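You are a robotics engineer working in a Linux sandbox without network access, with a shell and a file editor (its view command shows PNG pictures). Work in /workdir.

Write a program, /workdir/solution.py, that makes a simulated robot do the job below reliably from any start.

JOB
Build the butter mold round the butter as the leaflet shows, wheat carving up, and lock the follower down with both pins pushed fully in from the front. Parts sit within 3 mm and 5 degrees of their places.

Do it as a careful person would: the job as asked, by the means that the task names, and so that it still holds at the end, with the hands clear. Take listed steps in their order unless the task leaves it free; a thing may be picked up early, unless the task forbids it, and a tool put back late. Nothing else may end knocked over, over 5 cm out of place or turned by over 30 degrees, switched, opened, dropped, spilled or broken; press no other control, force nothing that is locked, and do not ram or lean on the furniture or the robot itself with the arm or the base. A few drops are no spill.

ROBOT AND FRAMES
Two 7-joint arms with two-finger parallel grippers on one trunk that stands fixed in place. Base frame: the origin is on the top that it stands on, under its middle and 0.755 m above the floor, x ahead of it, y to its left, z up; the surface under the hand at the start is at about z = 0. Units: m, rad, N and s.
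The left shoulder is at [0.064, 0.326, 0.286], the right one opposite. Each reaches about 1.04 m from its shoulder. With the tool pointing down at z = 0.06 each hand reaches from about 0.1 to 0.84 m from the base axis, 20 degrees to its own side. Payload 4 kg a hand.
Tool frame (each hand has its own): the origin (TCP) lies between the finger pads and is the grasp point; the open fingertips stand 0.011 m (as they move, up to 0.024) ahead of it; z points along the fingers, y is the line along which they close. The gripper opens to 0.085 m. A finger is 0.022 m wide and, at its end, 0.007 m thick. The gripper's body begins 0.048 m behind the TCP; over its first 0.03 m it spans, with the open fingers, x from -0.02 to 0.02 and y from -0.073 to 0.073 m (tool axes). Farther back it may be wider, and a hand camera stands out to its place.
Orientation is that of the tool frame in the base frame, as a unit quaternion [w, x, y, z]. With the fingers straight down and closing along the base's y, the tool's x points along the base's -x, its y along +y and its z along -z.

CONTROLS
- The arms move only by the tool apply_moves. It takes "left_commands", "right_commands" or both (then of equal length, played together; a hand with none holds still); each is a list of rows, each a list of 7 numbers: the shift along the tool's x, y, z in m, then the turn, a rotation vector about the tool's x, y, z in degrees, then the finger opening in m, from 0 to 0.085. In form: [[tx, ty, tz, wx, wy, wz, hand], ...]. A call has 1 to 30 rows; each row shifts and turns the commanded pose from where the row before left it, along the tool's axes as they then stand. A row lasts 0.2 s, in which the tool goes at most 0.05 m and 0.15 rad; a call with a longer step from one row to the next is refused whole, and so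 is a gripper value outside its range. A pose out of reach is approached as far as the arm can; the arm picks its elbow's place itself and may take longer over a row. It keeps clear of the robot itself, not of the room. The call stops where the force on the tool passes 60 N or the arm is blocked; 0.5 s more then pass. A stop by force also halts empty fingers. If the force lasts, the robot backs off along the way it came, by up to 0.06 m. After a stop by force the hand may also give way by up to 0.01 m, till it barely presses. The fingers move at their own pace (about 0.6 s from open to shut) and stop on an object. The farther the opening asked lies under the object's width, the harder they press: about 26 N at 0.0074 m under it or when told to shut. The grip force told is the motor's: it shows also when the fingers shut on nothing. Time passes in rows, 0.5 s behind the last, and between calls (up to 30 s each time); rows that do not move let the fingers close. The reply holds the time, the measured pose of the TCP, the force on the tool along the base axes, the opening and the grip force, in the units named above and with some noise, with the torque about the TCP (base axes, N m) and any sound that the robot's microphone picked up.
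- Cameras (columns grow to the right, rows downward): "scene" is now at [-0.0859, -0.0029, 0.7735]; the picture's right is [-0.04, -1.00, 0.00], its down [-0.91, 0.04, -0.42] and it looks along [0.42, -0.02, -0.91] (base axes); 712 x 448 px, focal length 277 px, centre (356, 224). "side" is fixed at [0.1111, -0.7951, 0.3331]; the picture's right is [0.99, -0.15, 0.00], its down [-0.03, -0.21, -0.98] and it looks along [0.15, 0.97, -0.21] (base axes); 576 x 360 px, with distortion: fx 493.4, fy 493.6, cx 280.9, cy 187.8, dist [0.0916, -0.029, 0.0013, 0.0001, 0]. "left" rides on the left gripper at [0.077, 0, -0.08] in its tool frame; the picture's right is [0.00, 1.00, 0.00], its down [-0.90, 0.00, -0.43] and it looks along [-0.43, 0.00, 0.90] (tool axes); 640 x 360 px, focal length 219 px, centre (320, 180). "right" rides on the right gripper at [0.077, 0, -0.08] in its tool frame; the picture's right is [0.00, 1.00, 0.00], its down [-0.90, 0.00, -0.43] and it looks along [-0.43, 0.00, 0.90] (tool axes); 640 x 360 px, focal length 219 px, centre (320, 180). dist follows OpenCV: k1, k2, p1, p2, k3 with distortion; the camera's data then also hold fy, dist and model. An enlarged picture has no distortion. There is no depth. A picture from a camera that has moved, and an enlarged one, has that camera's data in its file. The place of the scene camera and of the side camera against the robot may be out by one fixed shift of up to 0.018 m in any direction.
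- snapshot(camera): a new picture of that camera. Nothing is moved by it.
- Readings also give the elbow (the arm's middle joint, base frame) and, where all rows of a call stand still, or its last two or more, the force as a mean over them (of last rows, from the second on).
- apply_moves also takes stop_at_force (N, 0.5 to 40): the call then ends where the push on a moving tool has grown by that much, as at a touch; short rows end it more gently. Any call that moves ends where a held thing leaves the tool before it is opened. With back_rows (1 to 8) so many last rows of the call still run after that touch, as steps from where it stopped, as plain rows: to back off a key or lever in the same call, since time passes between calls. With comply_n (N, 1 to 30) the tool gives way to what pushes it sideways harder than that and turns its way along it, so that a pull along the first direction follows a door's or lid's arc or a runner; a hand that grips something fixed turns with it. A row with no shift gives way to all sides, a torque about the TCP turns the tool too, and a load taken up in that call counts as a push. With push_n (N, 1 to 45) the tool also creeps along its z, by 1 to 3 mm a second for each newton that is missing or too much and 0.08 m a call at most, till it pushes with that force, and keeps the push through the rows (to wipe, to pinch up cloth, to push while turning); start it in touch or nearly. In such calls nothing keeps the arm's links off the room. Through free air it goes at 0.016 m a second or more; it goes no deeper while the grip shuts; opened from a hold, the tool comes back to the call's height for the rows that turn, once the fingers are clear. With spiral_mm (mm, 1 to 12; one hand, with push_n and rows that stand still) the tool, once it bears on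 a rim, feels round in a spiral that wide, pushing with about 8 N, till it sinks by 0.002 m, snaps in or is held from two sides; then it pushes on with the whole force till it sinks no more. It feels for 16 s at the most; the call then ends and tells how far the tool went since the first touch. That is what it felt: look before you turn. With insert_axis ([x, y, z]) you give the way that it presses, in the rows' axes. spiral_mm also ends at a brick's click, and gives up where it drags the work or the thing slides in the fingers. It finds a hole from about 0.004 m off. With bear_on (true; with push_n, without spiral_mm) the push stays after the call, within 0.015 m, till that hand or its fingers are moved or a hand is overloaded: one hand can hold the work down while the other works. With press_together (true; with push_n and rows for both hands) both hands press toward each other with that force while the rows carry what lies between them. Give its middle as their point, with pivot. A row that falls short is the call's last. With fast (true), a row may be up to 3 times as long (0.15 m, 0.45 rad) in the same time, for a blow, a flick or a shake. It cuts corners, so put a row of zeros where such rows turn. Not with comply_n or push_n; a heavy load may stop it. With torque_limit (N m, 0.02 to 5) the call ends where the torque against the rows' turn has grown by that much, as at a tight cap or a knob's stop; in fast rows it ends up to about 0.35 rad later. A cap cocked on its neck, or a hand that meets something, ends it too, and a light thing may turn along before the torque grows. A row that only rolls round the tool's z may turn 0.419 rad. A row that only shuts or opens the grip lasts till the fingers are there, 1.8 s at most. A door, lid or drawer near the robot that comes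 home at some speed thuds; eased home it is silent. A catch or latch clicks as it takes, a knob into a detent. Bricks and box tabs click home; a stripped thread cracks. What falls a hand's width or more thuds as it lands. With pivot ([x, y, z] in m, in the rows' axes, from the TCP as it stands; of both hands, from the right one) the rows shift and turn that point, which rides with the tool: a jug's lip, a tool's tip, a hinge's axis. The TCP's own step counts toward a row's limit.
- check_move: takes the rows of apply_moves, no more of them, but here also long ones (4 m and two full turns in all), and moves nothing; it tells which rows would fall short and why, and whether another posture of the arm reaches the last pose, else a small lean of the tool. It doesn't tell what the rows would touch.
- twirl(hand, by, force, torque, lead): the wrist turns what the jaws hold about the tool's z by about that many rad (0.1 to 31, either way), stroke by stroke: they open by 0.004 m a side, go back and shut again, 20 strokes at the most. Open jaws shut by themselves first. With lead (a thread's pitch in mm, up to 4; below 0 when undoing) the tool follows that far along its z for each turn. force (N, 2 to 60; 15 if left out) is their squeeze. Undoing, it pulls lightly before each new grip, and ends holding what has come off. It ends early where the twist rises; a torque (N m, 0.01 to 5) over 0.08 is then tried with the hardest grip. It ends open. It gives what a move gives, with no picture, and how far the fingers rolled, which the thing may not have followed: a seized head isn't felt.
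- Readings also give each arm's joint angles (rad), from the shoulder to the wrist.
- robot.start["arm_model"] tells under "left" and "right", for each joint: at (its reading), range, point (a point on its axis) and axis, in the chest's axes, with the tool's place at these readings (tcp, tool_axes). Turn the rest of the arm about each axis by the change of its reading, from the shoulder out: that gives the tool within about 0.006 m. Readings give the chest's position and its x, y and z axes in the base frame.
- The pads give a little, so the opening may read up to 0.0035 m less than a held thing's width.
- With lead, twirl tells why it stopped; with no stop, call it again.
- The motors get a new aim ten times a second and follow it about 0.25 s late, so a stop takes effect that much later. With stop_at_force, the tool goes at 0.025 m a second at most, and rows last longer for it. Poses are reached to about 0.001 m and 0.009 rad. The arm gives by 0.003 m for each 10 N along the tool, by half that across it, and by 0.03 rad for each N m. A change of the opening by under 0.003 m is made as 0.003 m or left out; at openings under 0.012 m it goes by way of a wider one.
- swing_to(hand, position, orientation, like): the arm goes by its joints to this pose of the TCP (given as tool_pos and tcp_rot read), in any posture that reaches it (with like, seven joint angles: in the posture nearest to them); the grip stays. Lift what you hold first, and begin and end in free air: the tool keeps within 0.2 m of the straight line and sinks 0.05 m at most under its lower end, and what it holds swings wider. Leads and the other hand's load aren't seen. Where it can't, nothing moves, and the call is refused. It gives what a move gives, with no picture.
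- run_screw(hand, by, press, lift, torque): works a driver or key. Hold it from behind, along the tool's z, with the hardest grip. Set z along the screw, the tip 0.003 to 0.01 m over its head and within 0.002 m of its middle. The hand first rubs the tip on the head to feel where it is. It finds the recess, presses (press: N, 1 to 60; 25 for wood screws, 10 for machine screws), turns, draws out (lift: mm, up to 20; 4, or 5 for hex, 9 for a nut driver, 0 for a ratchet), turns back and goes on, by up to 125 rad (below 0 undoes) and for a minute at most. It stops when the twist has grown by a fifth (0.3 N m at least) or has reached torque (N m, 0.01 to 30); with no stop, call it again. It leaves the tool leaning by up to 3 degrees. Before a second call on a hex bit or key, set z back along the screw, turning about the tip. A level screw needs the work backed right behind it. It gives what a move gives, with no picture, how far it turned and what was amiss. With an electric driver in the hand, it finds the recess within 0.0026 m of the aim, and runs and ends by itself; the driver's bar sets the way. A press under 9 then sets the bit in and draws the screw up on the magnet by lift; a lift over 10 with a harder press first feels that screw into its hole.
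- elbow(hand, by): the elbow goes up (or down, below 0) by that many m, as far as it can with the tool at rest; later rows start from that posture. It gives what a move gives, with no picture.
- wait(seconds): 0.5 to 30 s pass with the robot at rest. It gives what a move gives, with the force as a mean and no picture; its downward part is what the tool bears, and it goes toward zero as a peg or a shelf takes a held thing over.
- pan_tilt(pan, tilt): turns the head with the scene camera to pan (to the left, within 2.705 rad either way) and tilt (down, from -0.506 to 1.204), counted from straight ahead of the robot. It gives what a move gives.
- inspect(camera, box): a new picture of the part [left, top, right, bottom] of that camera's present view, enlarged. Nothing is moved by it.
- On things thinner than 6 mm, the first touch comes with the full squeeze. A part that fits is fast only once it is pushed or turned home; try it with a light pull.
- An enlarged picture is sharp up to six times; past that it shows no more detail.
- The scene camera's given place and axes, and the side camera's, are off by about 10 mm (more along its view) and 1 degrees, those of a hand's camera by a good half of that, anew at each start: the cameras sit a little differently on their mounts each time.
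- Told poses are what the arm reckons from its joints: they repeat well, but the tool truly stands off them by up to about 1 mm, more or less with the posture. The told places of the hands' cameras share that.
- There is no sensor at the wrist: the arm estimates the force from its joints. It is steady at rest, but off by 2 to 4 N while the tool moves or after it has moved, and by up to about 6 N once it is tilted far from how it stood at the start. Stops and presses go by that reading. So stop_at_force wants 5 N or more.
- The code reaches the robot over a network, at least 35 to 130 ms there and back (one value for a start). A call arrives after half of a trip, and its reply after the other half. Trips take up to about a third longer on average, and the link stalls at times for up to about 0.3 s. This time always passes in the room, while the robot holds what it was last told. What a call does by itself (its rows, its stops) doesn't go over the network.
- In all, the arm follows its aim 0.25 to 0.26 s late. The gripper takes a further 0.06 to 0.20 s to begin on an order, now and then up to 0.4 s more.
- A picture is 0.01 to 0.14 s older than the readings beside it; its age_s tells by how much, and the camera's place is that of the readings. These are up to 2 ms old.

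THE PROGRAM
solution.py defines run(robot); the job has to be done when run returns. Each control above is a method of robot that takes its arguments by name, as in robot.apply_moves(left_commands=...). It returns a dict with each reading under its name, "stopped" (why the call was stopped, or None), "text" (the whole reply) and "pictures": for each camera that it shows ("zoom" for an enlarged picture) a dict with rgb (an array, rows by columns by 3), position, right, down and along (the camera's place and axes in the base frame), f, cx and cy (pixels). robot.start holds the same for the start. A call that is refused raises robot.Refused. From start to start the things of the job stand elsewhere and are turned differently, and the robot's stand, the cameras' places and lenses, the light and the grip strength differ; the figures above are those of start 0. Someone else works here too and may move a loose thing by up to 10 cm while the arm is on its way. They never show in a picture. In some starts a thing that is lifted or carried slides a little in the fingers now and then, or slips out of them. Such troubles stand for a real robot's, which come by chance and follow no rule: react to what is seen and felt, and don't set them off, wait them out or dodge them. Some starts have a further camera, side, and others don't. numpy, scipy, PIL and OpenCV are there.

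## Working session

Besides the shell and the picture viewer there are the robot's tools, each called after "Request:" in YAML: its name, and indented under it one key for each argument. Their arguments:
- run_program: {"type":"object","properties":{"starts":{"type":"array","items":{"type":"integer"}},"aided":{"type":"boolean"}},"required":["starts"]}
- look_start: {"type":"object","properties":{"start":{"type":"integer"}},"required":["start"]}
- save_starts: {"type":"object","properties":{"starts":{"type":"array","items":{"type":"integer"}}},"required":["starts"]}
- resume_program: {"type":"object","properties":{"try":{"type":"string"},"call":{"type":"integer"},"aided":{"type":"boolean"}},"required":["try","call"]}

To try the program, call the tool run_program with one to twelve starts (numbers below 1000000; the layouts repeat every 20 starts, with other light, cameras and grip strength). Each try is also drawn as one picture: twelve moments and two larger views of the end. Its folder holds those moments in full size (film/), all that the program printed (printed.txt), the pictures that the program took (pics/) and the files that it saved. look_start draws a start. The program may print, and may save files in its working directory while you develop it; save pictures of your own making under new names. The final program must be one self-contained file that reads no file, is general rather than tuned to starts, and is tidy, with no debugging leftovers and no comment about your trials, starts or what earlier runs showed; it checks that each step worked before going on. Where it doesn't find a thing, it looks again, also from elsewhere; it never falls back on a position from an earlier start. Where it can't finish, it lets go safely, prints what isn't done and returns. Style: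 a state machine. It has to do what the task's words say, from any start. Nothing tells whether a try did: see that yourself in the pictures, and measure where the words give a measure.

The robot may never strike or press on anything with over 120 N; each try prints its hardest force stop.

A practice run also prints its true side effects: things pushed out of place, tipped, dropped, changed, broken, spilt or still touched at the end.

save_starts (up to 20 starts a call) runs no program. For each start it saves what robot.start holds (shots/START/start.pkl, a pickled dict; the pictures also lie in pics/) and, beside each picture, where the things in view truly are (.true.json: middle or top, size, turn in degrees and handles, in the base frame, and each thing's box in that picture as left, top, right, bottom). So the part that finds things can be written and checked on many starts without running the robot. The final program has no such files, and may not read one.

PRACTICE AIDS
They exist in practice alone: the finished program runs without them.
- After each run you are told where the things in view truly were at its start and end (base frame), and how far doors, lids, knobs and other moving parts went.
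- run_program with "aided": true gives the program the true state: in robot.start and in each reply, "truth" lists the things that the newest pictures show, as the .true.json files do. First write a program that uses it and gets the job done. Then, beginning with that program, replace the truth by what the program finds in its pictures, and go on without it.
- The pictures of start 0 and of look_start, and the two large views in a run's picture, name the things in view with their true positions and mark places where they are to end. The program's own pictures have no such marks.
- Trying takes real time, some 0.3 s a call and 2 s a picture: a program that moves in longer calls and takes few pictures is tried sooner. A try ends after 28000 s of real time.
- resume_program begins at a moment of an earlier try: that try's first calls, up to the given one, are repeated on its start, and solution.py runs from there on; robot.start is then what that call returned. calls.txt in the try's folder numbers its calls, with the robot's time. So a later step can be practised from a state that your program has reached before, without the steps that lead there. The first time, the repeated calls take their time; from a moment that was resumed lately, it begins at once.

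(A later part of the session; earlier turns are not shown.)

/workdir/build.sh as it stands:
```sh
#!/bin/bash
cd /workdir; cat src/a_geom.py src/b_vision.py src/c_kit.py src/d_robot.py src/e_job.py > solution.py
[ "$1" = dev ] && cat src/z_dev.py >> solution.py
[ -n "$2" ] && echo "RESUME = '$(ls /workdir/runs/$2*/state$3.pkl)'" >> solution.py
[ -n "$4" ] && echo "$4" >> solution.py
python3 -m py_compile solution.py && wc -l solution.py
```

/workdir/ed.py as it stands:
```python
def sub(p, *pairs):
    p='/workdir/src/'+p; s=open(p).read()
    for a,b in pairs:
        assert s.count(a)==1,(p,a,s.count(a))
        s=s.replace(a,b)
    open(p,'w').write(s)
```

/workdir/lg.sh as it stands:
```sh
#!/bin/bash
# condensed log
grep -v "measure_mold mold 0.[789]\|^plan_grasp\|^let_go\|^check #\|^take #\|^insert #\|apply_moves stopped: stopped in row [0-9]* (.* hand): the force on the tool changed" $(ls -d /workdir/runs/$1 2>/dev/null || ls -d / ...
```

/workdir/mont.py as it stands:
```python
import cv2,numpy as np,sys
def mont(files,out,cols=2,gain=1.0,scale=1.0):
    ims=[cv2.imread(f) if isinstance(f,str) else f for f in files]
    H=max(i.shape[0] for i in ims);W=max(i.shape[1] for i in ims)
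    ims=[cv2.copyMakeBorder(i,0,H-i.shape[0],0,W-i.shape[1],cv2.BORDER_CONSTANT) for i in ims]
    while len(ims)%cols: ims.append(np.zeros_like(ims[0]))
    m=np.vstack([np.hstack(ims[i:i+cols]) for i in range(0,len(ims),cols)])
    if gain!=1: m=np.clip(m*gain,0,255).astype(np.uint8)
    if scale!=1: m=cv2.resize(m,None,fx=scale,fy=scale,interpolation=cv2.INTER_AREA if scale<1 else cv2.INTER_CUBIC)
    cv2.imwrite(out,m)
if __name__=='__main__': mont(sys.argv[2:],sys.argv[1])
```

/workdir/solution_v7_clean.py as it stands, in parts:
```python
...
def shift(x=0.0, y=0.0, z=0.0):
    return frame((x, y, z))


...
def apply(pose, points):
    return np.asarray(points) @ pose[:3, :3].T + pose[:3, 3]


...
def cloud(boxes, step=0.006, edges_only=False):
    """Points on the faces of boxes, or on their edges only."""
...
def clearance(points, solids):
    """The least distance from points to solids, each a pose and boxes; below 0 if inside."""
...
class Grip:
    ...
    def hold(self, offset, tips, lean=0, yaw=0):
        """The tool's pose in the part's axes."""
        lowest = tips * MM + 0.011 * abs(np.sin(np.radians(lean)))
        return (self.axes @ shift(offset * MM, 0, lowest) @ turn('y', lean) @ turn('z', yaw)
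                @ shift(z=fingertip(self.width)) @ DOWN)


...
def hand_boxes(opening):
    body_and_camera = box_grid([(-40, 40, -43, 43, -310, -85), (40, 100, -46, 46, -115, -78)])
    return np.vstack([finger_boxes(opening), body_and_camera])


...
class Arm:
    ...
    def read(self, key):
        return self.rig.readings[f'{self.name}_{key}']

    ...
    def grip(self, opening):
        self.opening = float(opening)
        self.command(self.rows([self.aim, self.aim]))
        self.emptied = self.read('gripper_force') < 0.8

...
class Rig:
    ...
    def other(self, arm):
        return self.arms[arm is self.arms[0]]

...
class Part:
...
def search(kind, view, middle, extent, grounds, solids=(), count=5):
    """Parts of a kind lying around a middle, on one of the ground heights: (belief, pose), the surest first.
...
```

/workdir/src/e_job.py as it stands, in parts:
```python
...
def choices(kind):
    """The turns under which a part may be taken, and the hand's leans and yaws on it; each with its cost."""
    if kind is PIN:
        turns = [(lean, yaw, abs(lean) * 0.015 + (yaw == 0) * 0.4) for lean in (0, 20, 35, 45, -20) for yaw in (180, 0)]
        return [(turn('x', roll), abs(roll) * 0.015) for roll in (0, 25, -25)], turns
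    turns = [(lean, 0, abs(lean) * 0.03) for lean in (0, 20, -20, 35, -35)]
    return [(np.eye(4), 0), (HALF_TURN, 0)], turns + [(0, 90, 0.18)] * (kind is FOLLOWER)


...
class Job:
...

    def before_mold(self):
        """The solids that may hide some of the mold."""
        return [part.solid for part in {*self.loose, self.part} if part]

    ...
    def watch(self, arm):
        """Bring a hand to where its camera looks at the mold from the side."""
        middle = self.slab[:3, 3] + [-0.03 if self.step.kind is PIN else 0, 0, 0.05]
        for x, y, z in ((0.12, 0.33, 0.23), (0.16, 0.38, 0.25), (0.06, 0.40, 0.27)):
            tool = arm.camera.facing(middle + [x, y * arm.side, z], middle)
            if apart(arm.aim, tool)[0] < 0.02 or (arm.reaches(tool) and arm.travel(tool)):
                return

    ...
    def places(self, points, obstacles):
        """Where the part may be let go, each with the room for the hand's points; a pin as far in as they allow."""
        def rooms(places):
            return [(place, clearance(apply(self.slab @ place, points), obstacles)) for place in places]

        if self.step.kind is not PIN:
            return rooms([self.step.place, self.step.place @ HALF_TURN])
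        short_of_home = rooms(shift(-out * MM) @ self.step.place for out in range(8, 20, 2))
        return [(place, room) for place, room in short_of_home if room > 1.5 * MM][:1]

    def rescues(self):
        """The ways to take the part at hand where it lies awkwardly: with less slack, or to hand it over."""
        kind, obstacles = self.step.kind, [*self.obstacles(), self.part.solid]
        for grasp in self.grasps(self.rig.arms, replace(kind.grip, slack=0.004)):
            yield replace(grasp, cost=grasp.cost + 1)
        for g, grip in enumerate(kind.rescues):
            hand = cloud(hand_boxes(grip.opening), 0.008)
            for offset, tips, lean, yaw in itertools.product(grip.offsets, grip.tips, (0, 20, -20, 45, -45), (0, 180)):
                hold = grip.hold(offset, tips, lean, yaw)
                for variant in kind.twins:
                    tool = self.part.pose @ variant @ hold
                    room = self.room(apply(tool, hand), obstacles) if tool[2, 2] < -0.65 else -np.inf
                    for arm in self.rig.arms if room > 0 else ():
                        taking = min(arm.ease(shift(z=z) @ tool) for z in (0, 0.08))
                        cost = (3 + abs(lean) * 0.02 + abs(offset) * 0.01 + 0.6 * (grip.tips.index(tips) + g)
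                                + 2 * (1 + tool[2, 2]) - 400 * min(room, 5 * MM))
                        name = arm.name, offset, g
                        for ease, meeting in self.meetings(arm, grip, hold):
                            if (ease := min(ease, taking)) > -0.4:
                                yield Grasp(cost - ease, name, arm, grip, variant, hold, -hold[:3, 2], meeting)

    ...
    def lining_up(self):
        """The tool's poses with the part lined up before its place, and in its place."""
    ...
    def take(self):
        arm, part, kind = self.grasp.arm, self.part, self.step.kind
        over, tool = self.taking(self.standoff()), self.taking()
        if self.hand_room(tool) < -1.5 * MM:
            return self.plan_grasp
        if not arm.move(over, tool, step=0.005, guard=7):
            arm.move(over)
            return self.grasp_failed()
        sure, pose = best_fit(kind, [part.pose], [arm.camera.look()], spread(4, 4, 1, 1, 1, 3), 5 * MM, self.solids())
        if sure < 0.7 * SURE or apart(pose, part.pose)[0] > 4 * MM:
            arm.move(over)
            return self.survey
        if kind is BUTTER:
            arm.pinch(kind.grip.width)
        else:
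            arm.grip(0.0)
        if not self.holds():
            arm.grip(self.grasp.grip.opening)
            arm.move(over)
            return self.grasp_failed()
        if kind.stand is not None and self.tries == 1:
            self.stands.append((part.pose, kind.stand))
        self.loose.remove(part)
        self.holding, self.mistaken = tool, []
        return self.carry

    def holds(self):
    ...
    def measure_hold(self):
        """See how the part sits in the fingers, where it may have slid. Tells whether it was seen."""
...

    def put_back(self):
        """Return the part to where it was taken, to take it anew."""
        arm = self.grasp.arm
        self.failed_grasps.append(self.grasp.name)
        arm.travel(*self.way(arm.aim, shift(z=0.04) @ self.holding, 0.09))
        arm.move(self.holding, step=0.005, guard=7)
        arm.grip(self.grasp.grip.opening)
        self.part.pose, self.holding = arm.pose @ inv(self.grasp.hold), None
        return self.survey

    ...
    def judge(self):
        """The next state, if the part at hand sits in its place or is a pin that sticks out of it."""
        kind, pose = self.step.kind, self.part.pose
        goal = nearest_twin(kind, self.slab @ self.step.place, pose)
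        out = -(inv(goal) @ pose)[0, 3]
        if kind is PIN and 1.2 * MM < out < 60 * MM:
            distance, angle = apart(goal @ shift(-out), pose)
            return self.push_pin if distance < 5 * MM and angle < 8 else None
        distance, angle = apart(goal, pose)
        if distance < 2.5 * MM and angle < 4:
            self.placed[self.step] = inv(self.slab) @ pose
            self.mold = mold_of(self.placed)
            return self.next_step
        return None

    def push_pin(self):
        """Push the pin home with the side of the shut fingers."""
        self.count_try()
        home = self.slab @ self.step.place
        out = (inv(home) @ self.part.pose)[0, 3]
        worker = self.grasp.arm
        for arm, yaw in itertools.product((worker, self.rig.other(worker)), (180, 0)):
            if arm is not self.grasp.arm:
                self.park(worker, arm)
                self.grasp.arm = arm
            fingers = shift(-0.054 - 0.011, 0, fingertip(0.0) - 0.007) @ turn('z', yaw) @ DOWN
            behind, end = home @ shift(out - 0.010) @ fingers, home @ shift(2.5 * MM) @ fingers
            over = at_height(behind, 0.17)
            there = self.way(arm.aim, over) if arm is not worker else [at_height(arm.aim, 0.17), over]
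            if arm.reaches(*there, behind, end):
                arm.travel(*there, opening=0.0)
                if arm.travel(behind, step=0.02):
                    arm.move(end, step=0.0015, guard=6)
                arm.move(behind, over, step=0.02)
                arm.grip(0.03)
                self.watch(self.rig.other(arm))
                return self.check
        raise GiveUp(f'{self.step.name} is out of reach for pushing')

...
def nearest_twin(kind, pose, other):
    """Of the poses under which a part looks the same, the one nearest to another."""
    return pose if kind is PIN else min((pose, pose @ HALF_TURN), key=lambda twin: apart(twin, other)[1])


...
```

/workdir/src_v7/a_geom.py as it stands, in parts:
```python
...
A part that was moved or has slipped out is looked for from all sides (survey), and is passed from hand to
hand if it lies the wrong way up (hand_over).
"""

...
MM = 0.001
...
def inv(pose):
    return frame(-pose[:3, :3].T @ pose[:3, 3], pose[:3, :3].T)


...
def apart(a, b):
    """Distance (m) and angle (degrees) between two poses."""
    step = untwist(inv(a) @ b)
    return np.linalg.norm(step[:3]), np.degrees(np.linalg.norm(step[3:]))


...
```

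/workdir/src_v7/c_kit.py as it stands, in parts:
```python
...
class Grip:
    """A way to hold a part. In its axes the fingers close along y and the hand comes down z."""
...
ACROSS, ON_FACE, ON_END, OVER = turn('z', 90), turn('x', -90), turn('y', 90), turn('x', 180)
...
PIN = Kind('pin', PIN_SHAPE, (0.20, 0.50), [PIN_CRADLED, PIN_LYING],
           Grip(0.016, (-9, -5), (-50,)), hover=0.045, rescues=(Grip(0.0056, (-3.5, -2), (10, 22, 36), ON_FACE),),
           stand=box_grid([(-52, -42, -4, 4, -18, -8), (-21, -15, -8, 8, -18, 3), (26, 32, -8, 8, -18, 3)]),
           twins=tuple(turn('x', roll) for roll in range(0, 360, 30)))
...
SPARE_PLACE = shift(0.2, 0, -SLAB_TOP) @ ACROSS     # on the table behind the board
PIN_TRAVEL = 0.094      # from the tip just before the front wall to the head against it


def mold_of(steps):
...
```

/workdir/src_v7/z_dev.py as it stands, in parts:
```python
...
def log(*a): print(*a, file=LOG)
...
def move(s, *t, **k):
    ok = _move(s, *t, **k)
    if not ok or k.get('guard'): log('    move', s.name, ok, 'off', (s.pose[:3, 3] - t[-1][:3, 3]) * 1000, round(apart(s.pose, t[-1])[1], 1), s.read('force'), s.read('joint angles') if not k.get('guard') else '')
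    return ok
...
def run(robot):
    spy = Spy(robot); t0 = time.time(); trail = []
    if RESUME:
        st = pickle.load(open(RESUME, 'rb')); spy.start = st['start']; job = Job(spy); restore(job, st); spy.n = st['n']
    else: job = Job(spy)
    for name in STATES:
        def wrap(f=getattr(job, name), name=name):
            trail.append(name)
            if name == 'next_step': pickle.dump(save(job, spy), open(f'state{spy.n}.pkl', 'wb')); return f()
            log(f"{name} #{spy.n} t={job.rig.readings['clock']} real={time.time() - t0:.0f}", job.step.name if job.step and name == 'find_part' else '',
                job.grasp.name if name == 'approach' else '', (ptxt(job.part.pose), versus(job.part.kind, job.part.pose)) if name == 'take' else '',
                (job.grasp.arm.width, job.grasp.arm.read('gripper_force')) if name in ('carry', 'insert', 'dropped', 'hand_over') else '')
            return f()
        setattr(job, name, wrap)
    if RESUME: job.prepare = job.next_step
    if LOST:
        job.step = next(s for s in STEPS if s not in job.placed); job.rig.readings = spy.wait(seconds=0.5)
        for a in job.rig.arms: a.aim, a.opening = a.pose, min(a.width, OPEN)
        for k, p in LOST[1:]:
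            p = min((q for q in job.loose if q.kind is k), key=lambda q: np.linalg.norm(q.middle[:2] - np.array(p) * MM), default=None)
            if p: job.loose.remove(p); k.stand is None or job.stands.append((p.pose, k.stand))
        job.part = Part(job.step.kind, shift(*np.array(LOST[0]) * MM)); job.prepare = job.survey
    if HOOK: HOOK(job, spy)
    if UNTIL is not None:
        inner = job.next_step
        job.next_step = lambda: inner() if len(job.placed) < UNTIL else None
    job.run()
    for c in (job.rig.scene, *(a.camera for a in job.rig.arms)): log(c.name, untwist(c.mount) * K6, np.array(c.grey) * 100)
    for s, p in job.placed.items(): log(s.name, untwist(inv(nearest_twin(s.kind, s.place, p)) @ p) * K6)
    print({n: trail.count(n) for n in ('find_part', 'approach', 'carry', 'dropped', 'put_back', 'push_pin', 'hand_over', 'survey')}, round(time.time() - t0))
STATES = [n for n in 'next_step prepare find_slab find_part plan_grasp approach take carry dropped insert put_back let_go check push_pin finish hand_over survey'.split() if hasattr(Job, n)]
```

```bash
cd /workdir && cat > t54.py <<'E'
exec(open('/workdir/t6.py').read())
slab = shift(0.215, -0.02, SLAB_TOP)
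for k in (7, 8):
    step = STEPS[k]
    obstacles = [Part(SLAB, slab).solid] + [Part(s.kind, slab @ s.place).solid for s in STEPS[:k]]
    hand = cloud(hand_boxes(PIN.grip.opening), 0.008)
    for lean in (0, 20, 35, 45, -20):
        row = []
        for offset in (-50, -53, -56, -59):
            for tips in (-9, -5):
                pts = apply(PIN.grip.hold(offset, tips, lean, 180), hand)
                outs = [o for o in range(4, 40) if clearance(apply(slab @ shift(-o * MM) @ step.place, pts), obstacles) > 1.5 * MM]
                row.append((offset, tips, outs[0] if outs else None))
        print(step.name, lean, row)
E
python3 t54.py; for f in runs/04[5-9]*/log.txt runs/05*/log.txt; do grep -h "^approach.*-50," $f | sed 's/.*(\(.*\))/\1/' ; done | sort | uniq -c | sort -rn
```

```text
the left pin 0 [(-50, -9, 11), (-50, -5, 11), (-53, -9, 8), (-53, -5, 8), (-56, -9, 5), (-56, -5, 5), (-59, -9, 4), (-59, -5, 4)]
the left pin 20 [(-50, -9, 18), (-50, -5, 15), (-53, -9, 15), (-53, -5, 12), (-56, -9, 12), (-56, -5, 9), (-59, -9, 9), (-59, -5, 6)]
the left pin 35 [(-50, -9, 21), (-50, -5, 20), (-53, -9, 18), (-53, -5, 17), (-56, -9, 15), (-56, -5, 14), (-59, -9, 12), (-59, -5, 11)]
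the left pin 45 [(-50, -9, None), (-50, -5, 23), (-53, -9, None), (-53, -5, 20), (-56, -9, None), (-56, -5, 17), (-59, -9, None), (-59, -5, 14)]
the left pin -20 [(-50, -9, 10), (-50, -5, 10), (-53, -9, 7), (-53, -5, 7), (-56, -9, 4), (-56, -5, 4), (-59, -9, 4), (-59, -5, 4)]
the right pin 0 [(-50, -9, 11), (-50, -5, 11), (-53, -9, 8), (-53, -5, 8), (-56, -9, 5), (-56, -5, 5), (-59, -9, 4), (-59, -5, 4)]
the right pin 20 [(-50, -9, 18), (-50, -5, 15), (-53, -9, 15), (-53, -5, 12), (-56, -9, 12), (-56, -5, 9), (-59, -9, 9), (-59, -5, 6)]
the right pin 35 [(-50, -9, 21), (-50, -5, 20), (-53, -9, 18), (-53, -5, 17), (-56, -9, 15), (-56, -5, 14), (-59, -9, 12), (-59, -5, 11)]
the right pin 45 [(-50, -9, None), (-50, -5, 23), (-53, -9, None), (-53, -5, 20), (-56, -9, None), (-56, -5, 17), (-59, -9, None), (-59, -5, 14)]
the right pin -20 [(-50, -9, 10), (-50, -5, 10), (-53, -9, 7), (-53, -5, 7), (-56, -9, 4), (-56, -5, 4), (-59, -9, 4), (-59, -5, 4)]
     68 'left', -50, 0, 180, 0  
     29 'left', -50, 20, 180, 0  
     12 'left', -50, 20, 180, 2  
     12 'left', -50, 0, 180, 2  
      2 'right', -50, 20, 180, 0  
      1 'left', -50, -20, 180, 0  
```

```bash
cd /workdir && python3 - <<'E'
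import glob, re
for f in sorted(glob.glob('runs/04[7-9]*/log.txt') + glob.glob('runs/05*/log.txt')):
    name = None; slab = None; out = []; last = None
    for l in open(f):
        if l.startswith('approach') and '-50,' in l: name = l[l.index('('):].strip()
        m = re.search(r'measure_mold mold \S+\s+\[\s*(\S+)', l)
        if m: slab = float(m.group(1))
        m = re.search(r'check pin (\S+) (\[.*?\] )?\s*\[\s*(\S+)\s+(\S+)\s+(\S+)\s*\] \[(.*?)\].*tilt (\d+)', l)
        if m: last = (round(slab - 6 - float(m.group(3)), 1), int(m.group(7)))
        if l.startswith('push_pin') and name: out.append((name.split(',')[2].strip(), *last))
    print(f.split('/')[1], out)
E
```

```text
047_start327 []
048_start459 [('20', 15.5, 88), ('20', 11.1, 89)]
049_start500 [('0', 10.9, 89), ('0', 10.9, 89)]
049_start501 [('0', 12.3, 89), ('20', 17.4, 88)]
049_start502 [('0', 10.8, 89), ('20', 14.5, 89)]
049_start503 [('20', 16.1, 88), ('0', 10.9, 89)]
049_start504 [('0', 10.4, 89), ('0', 10.0, 89)]
049_start505 []
049_start506 [('0', 10.1, 89), ('0', 10.3, 89)]
049_start509 [('0', 10.8, 89), ('0', 11.2, 89)]
049_start511 [('0', 12.1, 89), ('20', 10.7, 89)]
049_start513 [('0', 10.8, 89), ('0', 12.2, 89)]
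050_start505 [('0', 10.8, 89), ('20', 16.2, 88)]
050_start507 [('0', 11.8, 89), ('20', 17.0, 88)]
050_start508 [('20', 18.3, 88), ('20', 13.7, 89)]
050_start510 [('0', 10.2, 89), ('20', 16.8, 88)]
050_start511 [('0', 11.6, 89), ('20', 16.2, 88)]
050_start512 [('0', 11.7, 89), ('20', 17.5, 88)]
050_start514 [('0', 10.1, 89), ('0', 11.1, 89)]
050_start515 [('0', 11.1, 89), ('0', 9.1, 90)]
050_start516 [('0', 11.8, 89), ('20', 12.5, 88)]
050_start517 [('0', 10.9, 89), ('0', 12.0, 89)]
050_start518 [('0', 11.2, 89), ('20', 14.9, 89)]
050_start519 [('0', 11.2, 89), ('20', 18.0, 87)]
051_start600 [('0', 11.7, 89), ('0', 11.0, 89)]
051_start601 [('0', 10.2, 89), ('20', 17.2, 88)]
051_start602 [('0', 10.6, 89), ('20', 17.2, 88)]
051_start603 [('0', 11.6, 89), ('0', 7.2, 90)]
051_start604 [('0', 13.0, 89), ('0', 10.9, 89)]
051_start606 [('0', 10.1, 89), ('20', 18.0, 88)]
051_start608 [('0', 11.1, 89), ('0', 11.4, 89)]
051_start609 [('0', 10.9, 89), ('0', 11.3, 89)]
051_start610 [('0', 12.8, 89), ('20', 14.3, 89)]
051_start611 [('20', 17.3, 88), ('20', 15.8, 88)]
051_start612 [('0', 12.6, 89), ('20', 17.3, 88)]
051_start613 [('0', 10.9, 89), ('20', 18.7, 87)]
052_start501 [('0', 11.4, 89), ('20', 18.3, 88)]
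052_start512 [('0', 11.5, 89), ('20', 17.9, 88)]
052_start516 [('0', 11.4, 89), ('0', 10.5, 89)]
052_start609 [('0', 11.3, 89), ('0', 10.4, 89)]
052_start610 [('20', 19.1, 87), ('20', 14.4, 89)]
052_start613 [('0', 10.9, 89), ('20', 18.9, 87)]
053_start609 []
055_start739 [('0', 12.1, 89), ('20', 16.8, 88)]
```

```bash
cd /workdir && python3 - <<'E'
from ed import sub
sub('c_kit.py',
("""           Grip(0.016, (-9, -5), (-50,)), hover=0.045, rescues=(Grip(0.0056, (-3.5, -2), (10, 22, 36), ON_FACE),),
""","""           Grip(0.016, (-9, -5), (-50, -54)), hover=0.045, rescues=(Grip(0.0056, (-3.5, -2), (10, 22, 36), ON_FACE),),
"""),
("""PIN_TRAVEL = 0.094      # from the tip just before the front wall to the head against it
""","""PIN_TRAVEL = 0.094      # from the tip just before the front wall to the head against it
PIN_BORNE = 0.017       # further out than this the back wall doesn't bear the tip, and the head sags
"""))
sub('e_job.py',
("""for lean in (0, 20, 35, 45, -20) for yaw in (180, 0)]""","""for lean in (0, 20, -20) for yaw in (180, 0)]"""),
("""for out in range(8, 20, 2))""","""for out in (8, 10, 12, 14))"""),
("""        for g, grip in enumerate(kind.rescues):
""","""        for g, grip in enumerate(kind.rescues if self.pin_out() is None else ()):
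"""),
("""        self.holding, self.mistaken = tool, []
        return self.carry
""","""        self.holding, self.mistaken = tool, []
        return self.carry if self.pin_out() is None else self.straighten_pin
"""),
("""    def before_mold(self):""","""    def pin_out(self):
        \"\"\"If the part at hand is a pin in its hole: how far it sticks out of its place. Else None.\"\"\"
        local = inv(self.slab @ self.step.place) @ self.part.pose
        in_line = np.linalg.norm(local[1:3, 3]) < 11 * MM and local[0, 0] > np.cos(np.radians(20))
        return -local[0, 3] if self.step.kind is PIN and in_line and -local[0, 3] < PIN_TRAVEL else None

    def before_mold(self):"""),
("""    def put_back(self):""","""    def straighten_pin(self):
        \"\"\"Line up a pin that hangs in the front wall, and slide it on. Lifting it would lift the mold.\"\"\"
        arm, out, self.holding = self.grasp.arm, self.pin_out(), None
        self.watch(self.rig.other(arm))
        if self.measure_hold():
            drawn_back = self.slab @ shift(-out - 4 * MM) @ self.step.place @ self.grasp.hold
            arm.move(drawn_back, self.lining_up()[1], step=0.002, guard=7)
        return self.let_go

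    def put_back(self):"""),
("""        \"\"\"The next state, if the part at hand sits in its place or is a pin that sticks out of it.\"\"\"
        kind, pose = self.step.kind, self.part.pose
        goal = nearest_twin(kind, self.slab @ self.step.place, pose)
        out = -(inv(goal) @ pose)[0, 3]
        if kind is PIN and 1.2 * MM < out < 60 * MM:
            distance, angle = apart(goal @ shift(-out), pose)
            return self.push_pin if distance < 5 * MM and angle < 8 else None
        distance, angle = apart(goal, pose)
""","""        \"\"\"The next state, if the part at hand sits in its place or is a pin that only needs a push.\"\"\"
        pose, out = self.part.pose, self.pin_out()
        if out is not None and out > 1.2 * MM:
            return self.push_pin if out < PIN_BORNE else None
        distance, angle = apart(nearest_twin(self.step.kind, self.slab @ self.step.place, pose), pose)
"""),
("""        home = self.slab @ self.step.place
        out = (inv(home) @ self.part.pose)[0, 3]
        worker = self.grasp.arm
""","""        home, out, worker = self.slab @ self.step.place, self.pin_out(), self.grasp.arm
"""),
("""home @ shift(out - 0.010) @ fingers""","""home @ shift(-out - 0.010) @ fingers"""))
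sub('a_geom.py',("""hand if it lies the wrong way up (hand_over).
""","""hand if it lies the wrong way up (hand_over). A pin that hangs part way in is slid on (straighten_pin).
"""))
sub('z_dev.py',("hand_over survey'.split()","hand_over survey straighten_pin'.split()"),("'hand_over', 'survey')}","'hand_over', 'survey', 'straighten_pin')}"))
E
cat > h8.py <<'E'
def HOOK(job, spy):
    inner = job.slide_in; todo = list(SHORTS)
    def slide_in(start, end):
        if job.step.kind is PIN and todo:
            s = todo.pop(0); log('SABOTAGE out', s)
            if s: end = job.slab @ shift(-s * MM) @ job.step.place @ job.grasp.hold
        return inner(start, end)
    job.slide_in = slide_in
E
ls runs/055_start739/state*; ./build.sh dev 055_start739 $(ls runs/055_start739/state* | sed 's/.*state//; s/.pkl//' | sort -n | tail -3 | head -1) "SHORTS=[45,22]
$(cat h8.py)"; tail -12 solution.py | head -4; awk 'length>120' src/[a-e]*.py
```

```text
runs/055_start739/state129.pkl
runs/055_start739/state220.pkl
runs/055_start739/state253.pkl
runs/055_start739/state286.pkl
runs/055_start739/state322.pkl
runs/055_start739/state34.pkl
runs/055_start739/state372.pkl
runs/055_start739/state436.pkl
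runs/055_start739/state63.pkl
runs/055_start739/state96.pkl
1988 solution.py
    print({n: trail.count(n) for n in ('find_part', 'approach', 'carry', 'dropped', 'put_back', 'push_pin', 'hand_over', 'survey', 'straighten_pin')}, round(time.time() - t0))
STATES = [n for n in 'next_step prepare find_slab find_part plan_grasp approach take carry dropped insert put_back let_go check push_pin finish hand_over survey straighten_pin'.split() if hasattr(Job, n)]
RESUME = '/workdir/runs/055_start739/state322.pkl'
SHORTS=[45,22]
```

Request:
resume_program:
  try: "055_start739"
  call: 322
  aided: true

```text
start 739: the program ran to its end; ended at 980 s after 226 calls; force stops 0; side effects: none; picture: runs/058_start739/film.png
truly, at the start (base frame, m): carved wheat block middle [0.18, 0.289, 0.018], turned 28.0 degrees; short end wall middle [0.305, 0.265, 0.046], turned 0.0 degrees; long side wall middle [0.28, -0.235, 0.046], turned -90.0 degrees; locking pin middle [0.186, -0.19, 0.03], turned -90.0 degrees; short end wall middle [0.305, 0.2, 0.046], turned 0.0 degrees; long side wall middle [0.345, -0.235, 0.046], turned -90.0 degrees; locking pin middle [0.186, -0.265, 0.03], turned -90.0 degrees; worked butter middle [0.338, 0.045, 0.023], turned -90.0 degrees; follower middle [0.25, 0.135, 0.039], turned 0.0 degrees; dinner candle middle [0.635, 0.397, 0.238], turned 77.0 degrees; leaflet middle [0.615, 0.05, 0.133], turned -90.0 degrees; candlestick middle [0.635, 0.396, 0.07], turned -108.0 degrees; dinner candle middle [0.641, 0.53, 0.238], turned 102.0 degrees; candlestick middle [0.641, 0.529, 0.07], turned -82.0 degrees; butter making board middle [0.25, -0.02, 0.017], turned -90.0 degrees; soapstone slab middle [0.215, -0.02, 0.028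], turned -90.0 degrees
truly, at the end (base frame, m): carved wheat block middle [0.216, -0.02, 0.044], turned 90.0 degrees; short end wall middle [0.216, 0.037, 0.064], turned 0.0 degrees; long side wall middle [0.249, -0.021, 0.064], turned -90.0 degrees; locking pin middle [0.209, 0.01, 0.086], turned -90.0 degrees; short end wall middle [0.216, -0.077, 0.064], turned 0.0 degrees; long side wall middle [0.181, -0.021, 0.064], turned -90.0 degrees; locking pin middle [0.209, -0.052, 0.086], turned -90.0 degrees; worked butter middle [0.216, -0.02, 0.061], turned -90.0 degrees; follower middle [0.216, -0.02, 0.099], turned 90.0 degrees; dinner candle middle [0.635, 0.397, 0.238], turned 77.0 degrees; dinner candle middle [0.641, 0.53, 0.238], turned 102.0 degrees; salt shaker middle [0.521, -0.569, 0.06], turned -96.0 degrees; pepper shaker middle [0.572, -0.574, 0.06], turned -96.0 degrees; serving turntable middle [0.557, -0.465, 0.022], turned to -0.0 degrees (shut 0.0, open 360.0)
truly, parts that move: serving turntable turns from 0 (shut) to 360 (open) degrees: -0 at the start, -0 to -0 on the way, -0 at the end
The mold is built and both pins are in.
{'find_part': 4, 'approach': 5, 'carry': 2, 'dropped': 0, 'put_back': 0, 'push_pin': 2, 'hand_over': 0, 'survey': 2, 'straighten_pin': 2} 447
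```

```bash
cd /workdir && ./lg.sh 058_start739 150 | grep -v "still_there\|check: \|search.*\[\]" | head -120
```

```text
find_part #322 t=542.9 real=0 the left pin 
 search pin 0.22 [(0.74, 187, -266, 30), (0.71, 187, -191, 30), (0.62, 174, -266, 30), (0.6, 204, -266, 30)]
approach #328 t=556.6 real=33 ('left', -50, 0, 180, 0) 
 [1] approach pin 0.77 [186.5 -192.3 29.6] [-0.1 -0.8 -0.] err [0.5 -2.3 -0.4] ( -90.0 tilt 90)
 search pin 0.03 [(0.76, 187, -192, 30), (0.57, 183, -195, 18), (0.53, 183, -195, 18), (0.52, 196, -192, 30)]
 move left True off [0.3 0.1 -1.] 0.2 [0.0, -0.3, -1.6] 
 [2] approach pin 0.77 [0.74, 0.82] [186.1 -191.4 31.8] [1. -4.7 0.] err [0.1 -1.4 1.8] ( -90.0 tilt 90)
 move left True off [0.6 -0.1 -1.1] 0.2 [0.0, 1.6, -0.2] 
 [3] take pin 0.85 [185.8 -191.7 31.6] [-0.1 -4.5 0.1] err [-0.2 -1.7 1.6] ( -90.0 tilt 90)
carry #336 t=590.8 real=52 (0.016, 22.5)
 [5] measure_hold pin 0.78 [0.76, 0.79] [115.4 10.1 130.8] [0.5 3.5 0.4] err [0.4 -1.9 -0.2] ( -89.0 tilt 94)
 [7] measure_hold pin 0.75 [0.73, 0.78, 0.0] [115. 8.4 86.6] [0.1 0.4 0.1] err [-0. -1.6 -0.4] ( -90.0 tilt 91)
SABOTAGE out 45
 move left True off [0. -0.5 0.2] 0.3 [-1.5, 2.0, -2.3] 
 [9] measure_hold pin 0.79 [0.75, 0.83, 0.0] [134.8 8.2 87.7] [0.1 -0.2 0.] err [0.8 -1.8 0.7] ( -90.0 tilt 90)
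 move left True off [0.5 -0.5 -0.3] 0.3 [-2.3, 0.2, -2.1] 
 [11] check pin 0.36 [0.28, 0.16, 0.57] [165.9 8.8 87.7] [0.3 -1. 0.2] err [1.9 -2.2 3.7] ( -92.0 tilt 81)
 [13] check pin 0.39 [0.38, 0.12, 0.56] [165.3 8.5 88.3] [-0. -0.4 0.2] err [1.3 -2.5 4.3] ( -92.0 tilt 81)
 [15] check pin 0.43 [0.43, 0.17, 0.58] [166.8 8.9 87.7] [0.2 -0.1 0.2] err [2.8 -2.1 3.7] ( -92.0 tilt 81)
survey #370 t=632.2 real=103 
 free_fit took 23
 [16] survey pin 0.69 [0.62, 0.7, 0.61, 0.7] [165.4 10.2 83.7] [0.3 -8.8 -0.] err [1.4 -0.8 -0.3] ( -92.0 tilt 81)
find_part #386 t=663.1 real=146 the left pin 
 [17] back_to_displaced end wall 0.80 [215.5 -79.6 30.9] [-0.3 0. -0.3] err [0.5 -2.5 0.9] ( 0.0 tilt 0)
 [18] back_to_displaced end wall 0.85 [216.5 34.4 30.4] [179.9 0.5 0.5] err [1.2 -2.2 0.4] ( 0.0 tilt 0)
 [19] back_to_displaced side wall 0.99 [250.4 -22.9 31.6] [89.8 0.3 -0.7] err [1. -1.7 1.6] ( -90.0 tilt 0)
 [20] back_to_displaced side wall 0.98 [182.6 -22.5 30.5] [-90.2 -0.2 1.1] err [1. -1.4 0.5] ( -90.0 tilt 1)
 [21] back_to_displaced follower 0.62 [215.6 -22. 72.9] [-90.4 -0.5 0.1] err [0.5 -1.8 0.9] ( 90.0 tilt 0)
approach #390 t=689.2 real=162 ('left', -50, 0, 180, 0) 
 [22] approach pin 0.74 [163.6 9.9 81.7] [0.8 -11.7 -0.] err [-0.4 -1.1 -2.3] ( -92.0 tilt 81)
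 move left True off [-0. 0.1 -0.1] 0.1 [0.2, 1.4, 0.6] 
 [23] approach pin 0.71 [0.65, 0.77] [163.7 8.5 85.8] [0.4 -13. -0.] err [-0.3 -2.5 1.8] ( -92.0 tilt 81)
 move left True off [-0.1 0.1 0.] 0.3 [-0.2, 0.6, -0.1] 
 [24] take pin 0.85 [163.2 8.6 85.5] [0.2 -13.1 0.1] err [-0.8 -2.4 1.5] ( -92.0 tilt 81)
straighten_pin #398 t=703.9 real=172 
 [26] measure_hold pin 0.80 [0.77, 0.85, 0.0] [163.6 8.1 84.7] [0.9 -10.6 -0.1] err [-0.4 -1.9 0.7] ( -91.0 tilt 81)
 move left True off [0.5 -0.3 -0.4] 0.2 [-2.7, 0.6, 1.0] 
 [28] check pin 0.70 [0.61, 0.69, 0.75] [198.3 7.8 87.5] [-0.4 -1.6 0.2] err [1.3 -2.2 1.5] ( -90.0 tilt 89)
push_pin #412 t=721.9 real=195 
 move left False off [-2.8 -0. -0.4] 0.3 [-6.1, 0.2, -0.8] 
 [30] check pin 0.69 [0.75, 0.77, 0.51] [210.9 8.8 87.5] [0.1 -0.4 0.2] err [1.9 -1.2 1.5] ( -90.0 tilt 90)
find_part #423 t=739.5 real=212 the right pin 
approach #431 t=751.5 real=223 ('left', -50, 0, 180, 2) 
 [31] approach pin 0.81 [186.3 -267.4 30.4] [0.5 -1.2 0.] err [0.3 -2.4 0.4] ( -90.0 tilt 90)
 search pin 0.03 [(0.8, 186, -268, 30), (0.59, 182, -276, 18), (0.54, 182, -276, 18), (0.51, 206, -268, 30)]
 move left True off [0.3 0.2 0.2] 0.2 [1.1, 0.9, -0.8] 
 [32] approach pin 0.84 [0.77, 0.92] [186.1 -266.3 31.5] [1.3 -3.1 0.] err [0.1 -1.3 1.5] ( -90.0 tilt 90)
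approach #444 t=775.9 real=246 ('left', -54, 20, 180, 0) 
 [33] approach pin 0.87 [185.7 -267.8 28.4] [0.8 -2.6 0.] err [-0.3 -2.8 -1.6] ( -90.0 tilt 90)
 search pin 0.03 [(0.76, 187, -267, 30), (0.6, 181, -271, 18), (0.51, 201, -271, 18), (0.49, 196, -275, 6)]
 move left True off [0.6 0.7 -0.8] 0.1 [-0.4, 1.1, 0.8] 
 [34] approach pin 0.82 [0.85, 0.78] [187.7 -266. 33.4] [1.8 -4.7 -0.] err [1.7 -1. 3.4] ( -90.0 tilt 90)
 move left True off [0. 0.2 -0.6] 0.2 [-1.5, 1.2, -0.1] 
 [35] take pin 0.89 [187.9 -267. 33.5] [-0.2 -4.4 0.2] err [1.9 -2. 3.5] ( -90.0 tilt 90)
carry #452 t=794.8 real=262 (0.016, 22.8)
 [36] measure_mold mold 0.00 [216.5 -22. 39.4] [-0.1 -0.2 0.2] err [1.6 -2. 1.4] ( -90.0 tilt 0)
 [37] measure_hold pin 0.73 [0.77, 0.81, 0.4] [114.9 -54.3 130.1] [0.3 4.3 0.5] err [0.9 -2.3 1.1] ( -90.0 tilt 95)
 [39] measure_hold pin 0.81 [0.76, 0.79, 0.0] [117.1 -52.6 87.6] [-0.2 0.3 0.2] err [2.1 -1.6 1.6] ( -90.0 tilt 90)
SABOTAGE out 22
 move left True off [-0.1 -0.1 -0.] 0.2 [-1.6, 1.3, -1.0] 
 [40] measure_mold mold 0.69 [216.6 -22.3 39.2] [0.4 -0.2 0.2] err [1.7 -2.3 1.2] ( -90.0 tilt 0)
 [41] measure_hold pin 0.71 [0.77, 0.81, 0.17] [133.3 -52.6 86.5] [-0.5 -0.7 0.1] err [1.3 -1.6 0.5] ( -90.0 tilt 90)
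 move left True off [-0.1 0.1 -0.] 0.1 [-2.9, 1.6, -1.6] 
 [43] check pin 0.51 [0.48, 0.3, 0.67] [187.1 -52.3 88.4] [-0.6 -1. 0.2] err [2.1 -2.3 1.4] ( -92.0 tilt 83)
survey #476 t=832.4 real=309 
 free_fit took 20
 [44] survey pin 0.72 [0.77, 0.79, 0.58, 0.73] [186.3 -52.6 87.8] [-0.1 -7.7 -0.] err [1.3 -2.6 0.8] ( -92.0 tilt 83)
find_part #492 t=864.6 real=351 the right pin 
 [45] back_to_displaced end wall 0.80 [216.1 -79.4 31.2] [-0.4 0.2 0.1] err [0.2 -2.5 1.2] ( 0.0 tilt 0)
 [46] back_to_displaced end wall 0.86 [217. 34.2 30.5] [179.9 0.4 0.3] err [0.7 -2.6 0.5] ( 0.0 tilt 0)
 [47] back_to_displaced side wall 0.97 [251.2 -23.2 31.5] [89.8 0.1 -0.8] err [1.7 -2.1 1.5] ( -90.0 tilt 0)
 [48] back_to_displaced side wall 0.95 [183.3 -22.3 30.6] [-90.3 -0.3 0.7] err [1.9 -2.2 0.6] ( -90.0 tilt 0)
 [49] back_to_displaced follower 0.68 [216.1 -22.3 73.2] [-90.4 -0.4 0.3] err [0.9 -2.1 1.2] ( 90.0 tilt 0)
 [50] back_to_displaced pin 0.69 [209.3 8.6 87.3] [-0.1 -0.2 0.2] err [0.3 -2.4 1.3] ( -90.0 tilt 90)
approach #496 t=888.4 real=366 ('left', -50, 0, 180, 0) 
 [51] approach pin 0.81 [185.2 -52.5 87.1] [0.7 -10.4 0.] err [0.2 -2.5 0.1] ( -92.0 tilt 83)
 move left True off [-0.1 0. 0.6] 0.3 [0.1, 1.5, -1.0] 
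 [52] approach pin 0.76 [0.79, 0.72] [185.2 -52.2 87.7] [0.5 -9.7 0.] err [0.2 -2.2 0.7] ( -92.0 tilt 83)
 move left True off [-0.3 -0.1 -0.] 0.2 [-1.8, 1.2, 0.1] 
 [53] take pin 0.73 [184.6 -52.4 87.9] [-0.5 -9.5 0.2] err [-0.4 -2.4 0.9] ( -92.0 tilt 83)
straighten_pin #504 t=903.1 real=375 
 [55] measure_hold pin 0.78 [0.76, 0.81, 0.0] [184.7 -52.7 87.5] [1.2 -8.4 -0.2] err [-0.3 -1.7 0.5] ( -90.0 tilt 83)
 move left True off [-0.1 0.1 0.7] 0.4 [-2.8, 0.7, -4.2] 
 [57] check pin 0.62 [0.52, 0.76, 0.62] [198.3 -53.6 86.9] [-0.4 -1.1 0.2] err [1.3 -1.6 0.9] ( -91.0 tilt 89)
push_pin #518 t=918.3 real=395 
 move left False off [-2.7 0.1 0.6] 0.4 [-2.7, 2.0, -1.3] 
 [59] check pin 0.69 [0.69, 0.85, 0.55] [210.7 -53.6 87.3] [-0.4 -0.2 0.2] err [1.7 -1.6 1.3] ( -90.0 tilt 90)
finish #529 t=935.8 real=411 
 [60] back_to_displaced end wall 0.80 [216.2 -79.5 31.5] [-0.2 0.2 -0.1] err [0.3 -2.4 1.5] ( 0.0 tilt 0)
 [61] back_to_displaced end wall 0.88 [217. 34.2 30.8] [179.9 0.1 0.5] err [0.9 -2.5 0.8] ( 0.0 tilt 0)
 [62] back_to_displaced side wall 0.99 [250.9 -22.9 31.8] [89.8 0.2 -0.6] err [1.6 -1.8 1.8] ( -90.0 tilt 0)
 [63] back_to_displaced side wall 0.97 [183.2 -22.7 31.] [-90.2 -0.3 0.6] err [1.8 -1.5 1.] ( -90.0 tilt 0)
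 [64] back_to_displaced follower 0.67 [216.3 -21.6 73.4] [-89.9 0.1 0.3] err [0.2 -1.6 1.4] ( 90.0 tilt 0)
 [65] back_to_displaced pin 0.67 [209.3 8.4 87.5] [0.1 -0.2 0.2] err [0.3 -1.6 1.5] ( -90.0 tilt 90)
 [66] back_to_displaced pin 0.55 [206.1 -53.6 87.4] [-0.3 -0.2 0.2] err [-2.9 -1.6 1.4] ( -90.0 tilt 90)
 [68] check pin 0.56 [0.56, 0.28, 0.6] [211.1 -53.6 87.1] [-0.2 -0.3 0.1] err [2.1 -1.6 1.1] ( -90.0 tilt 90)
finish #538 t=955.2 real=427 
 [69] back_to_displaced end wall 0.79 [216.5 -79.9 31.1] [-0.1 0.2 -0.4] err [0.6 -2.6 1.1] ( 0.0 tilt 0)
 [70] back_to_displaced end wall 0.88 [217.2 34. 30.3] [179.9 0.1 0.6] err [1.1 -2.6 0.3] ( 0.0 tilt 0)
 [71] back_to_displaced side wall 0.98 [251.1 -23.1 31.3] [89.8 0.3 -0.5] err [1.9 -1.9 1.3] ( -90.0 tilt 0)
 [72] back_to_displaced side wall 0.96 [183.4 -22.9 30.5] [-90.2 -0.3 0.6] err [2. -1.7 0.5] ( -90.0 tilt 0)
 [73] back_to_displaced follower 0.66 [216.6 -21.8 72.9] [-90. -0.1 0.3] err [0.4 -1.7 0.9] ( 90.0 tilt 0)
 [74] back_to_displaced pin 0.65 [209.5 8.3 87.] [0.1 -0.2 0.1] err [0.5 -1.7 1.] ( -90.0 tilt 90)
 [75] back_to_displaced pin 0.52 [206.4 -53.6 87.1] [-0.3 -0.3 0.1] err [-2.6 -1.6 1.1] ( -90.0 tilt 90)
 move left False off [-1.3 0.4 -2.1] 0.4 [-1.2, 1.2, -0.3] [0.508, 0.527, -1.007, 1.911, 0.527, 1.004, -0.182]
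 [77] check pin 0.57 [0.56, 0.29, 0.57] [211. -53.3 86.9] [-0.1 -0.4 0.1] err [2. -1.3 0.9] ( -90.0 tilt 90)
finish #546 t=971.9 real=442 
 [78] back_to_displaced end wall 0.80 [216.3 -79.7 30.9] [-0.2 0.2 -0.4] err [0.5 -2.5 0.9] ( 0.0 tilt 0)
 [79] back_to_displaced end wall 0.87 [217.2 34.2 30.] [179.8 0.1 0.6] err [1.1 -2.4 0.] ( 0.0 tilt 0)
 [80] back_to_displaced side wall 0.98 [251.1 -23. 31.] [89.7 0.4 -0.5] err [1.8 -1.8 1.] ( -90.0 tilt 0)
 [81] back_to_displaced side wall 0.96 [183.3 -22.6 30.3] [-90.3 -0.3 0.6] err [1.9 -1.4 0.3] ( -90.0 tilt 0)
 [82] back_to_displaced follower 0.67 [216.6 -21.5 72.7] [-90.1 0.1 0.3] err [0.4 -1.5 0.7] ( 90.0 tilt 0)
 [83] back_to_displaced pin 0.63 [209.5 8.5 86.8] [-0. -0.2 0.1] err [0.5 -1.5 0.8] ( -90.0 tilt 90)
scene [2.6 3.1 21.3 -0.2 -0.4 0.7] [0.1 9.9]
left [1.6 -4. 17.1 0.4 0.3 -0.1] [-2.1 8.1]
right [-0.2 -1.7 16.8 -0.7 0.1 -0.4] [0.2 9.5]
the wheat block [-0.5 0.4 0.2 0. 0.1 -0.1]
the right end wall [-0.1 0.3 0.1 -0.1 0.4 -0.4]
the left end wall [-0.9 0.4 -0.7 0.5 0.6 -0.1]
the butter [0.4 -1. 0.8 -0.1 1.3 0.6]
```

```bash
cd /workdir && ./build.sh dev && cat > t55.py <<'E'
import glob, re, sys
for f in sorted(glob.glob(f'runs/{sys.argv[1]}*/log.txt')):
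    name = None; slab = None; out = []; last = None
    for l in open(f):
        if l.startswith('approach') and re.search('-5[04],', l): name = l[l.index('('):].strip()
        m = re.search(r'measure_mold mold \S+\s+\[\s*(\S+)', l)
        if m: slab = float(m.group(1))
        m = re.search(r'check pin (\S+) (\[.*?\] )?\s*\[\s*(\S+)\s+(\S+)\s+(\S+)\s*\] \[(.*?)\].*tilt (\d+)', l)
        if m: last = (round(slab - 6 - float(m.group(3)), 1), int(m.group(7)))
        if l.startswith('push_pin') and name: out.append((*[int(v) for v in name.split(',')[1:3]], *last))
    print(f.split('/')[1], out)
E
```

```text
1978 solution.py
```

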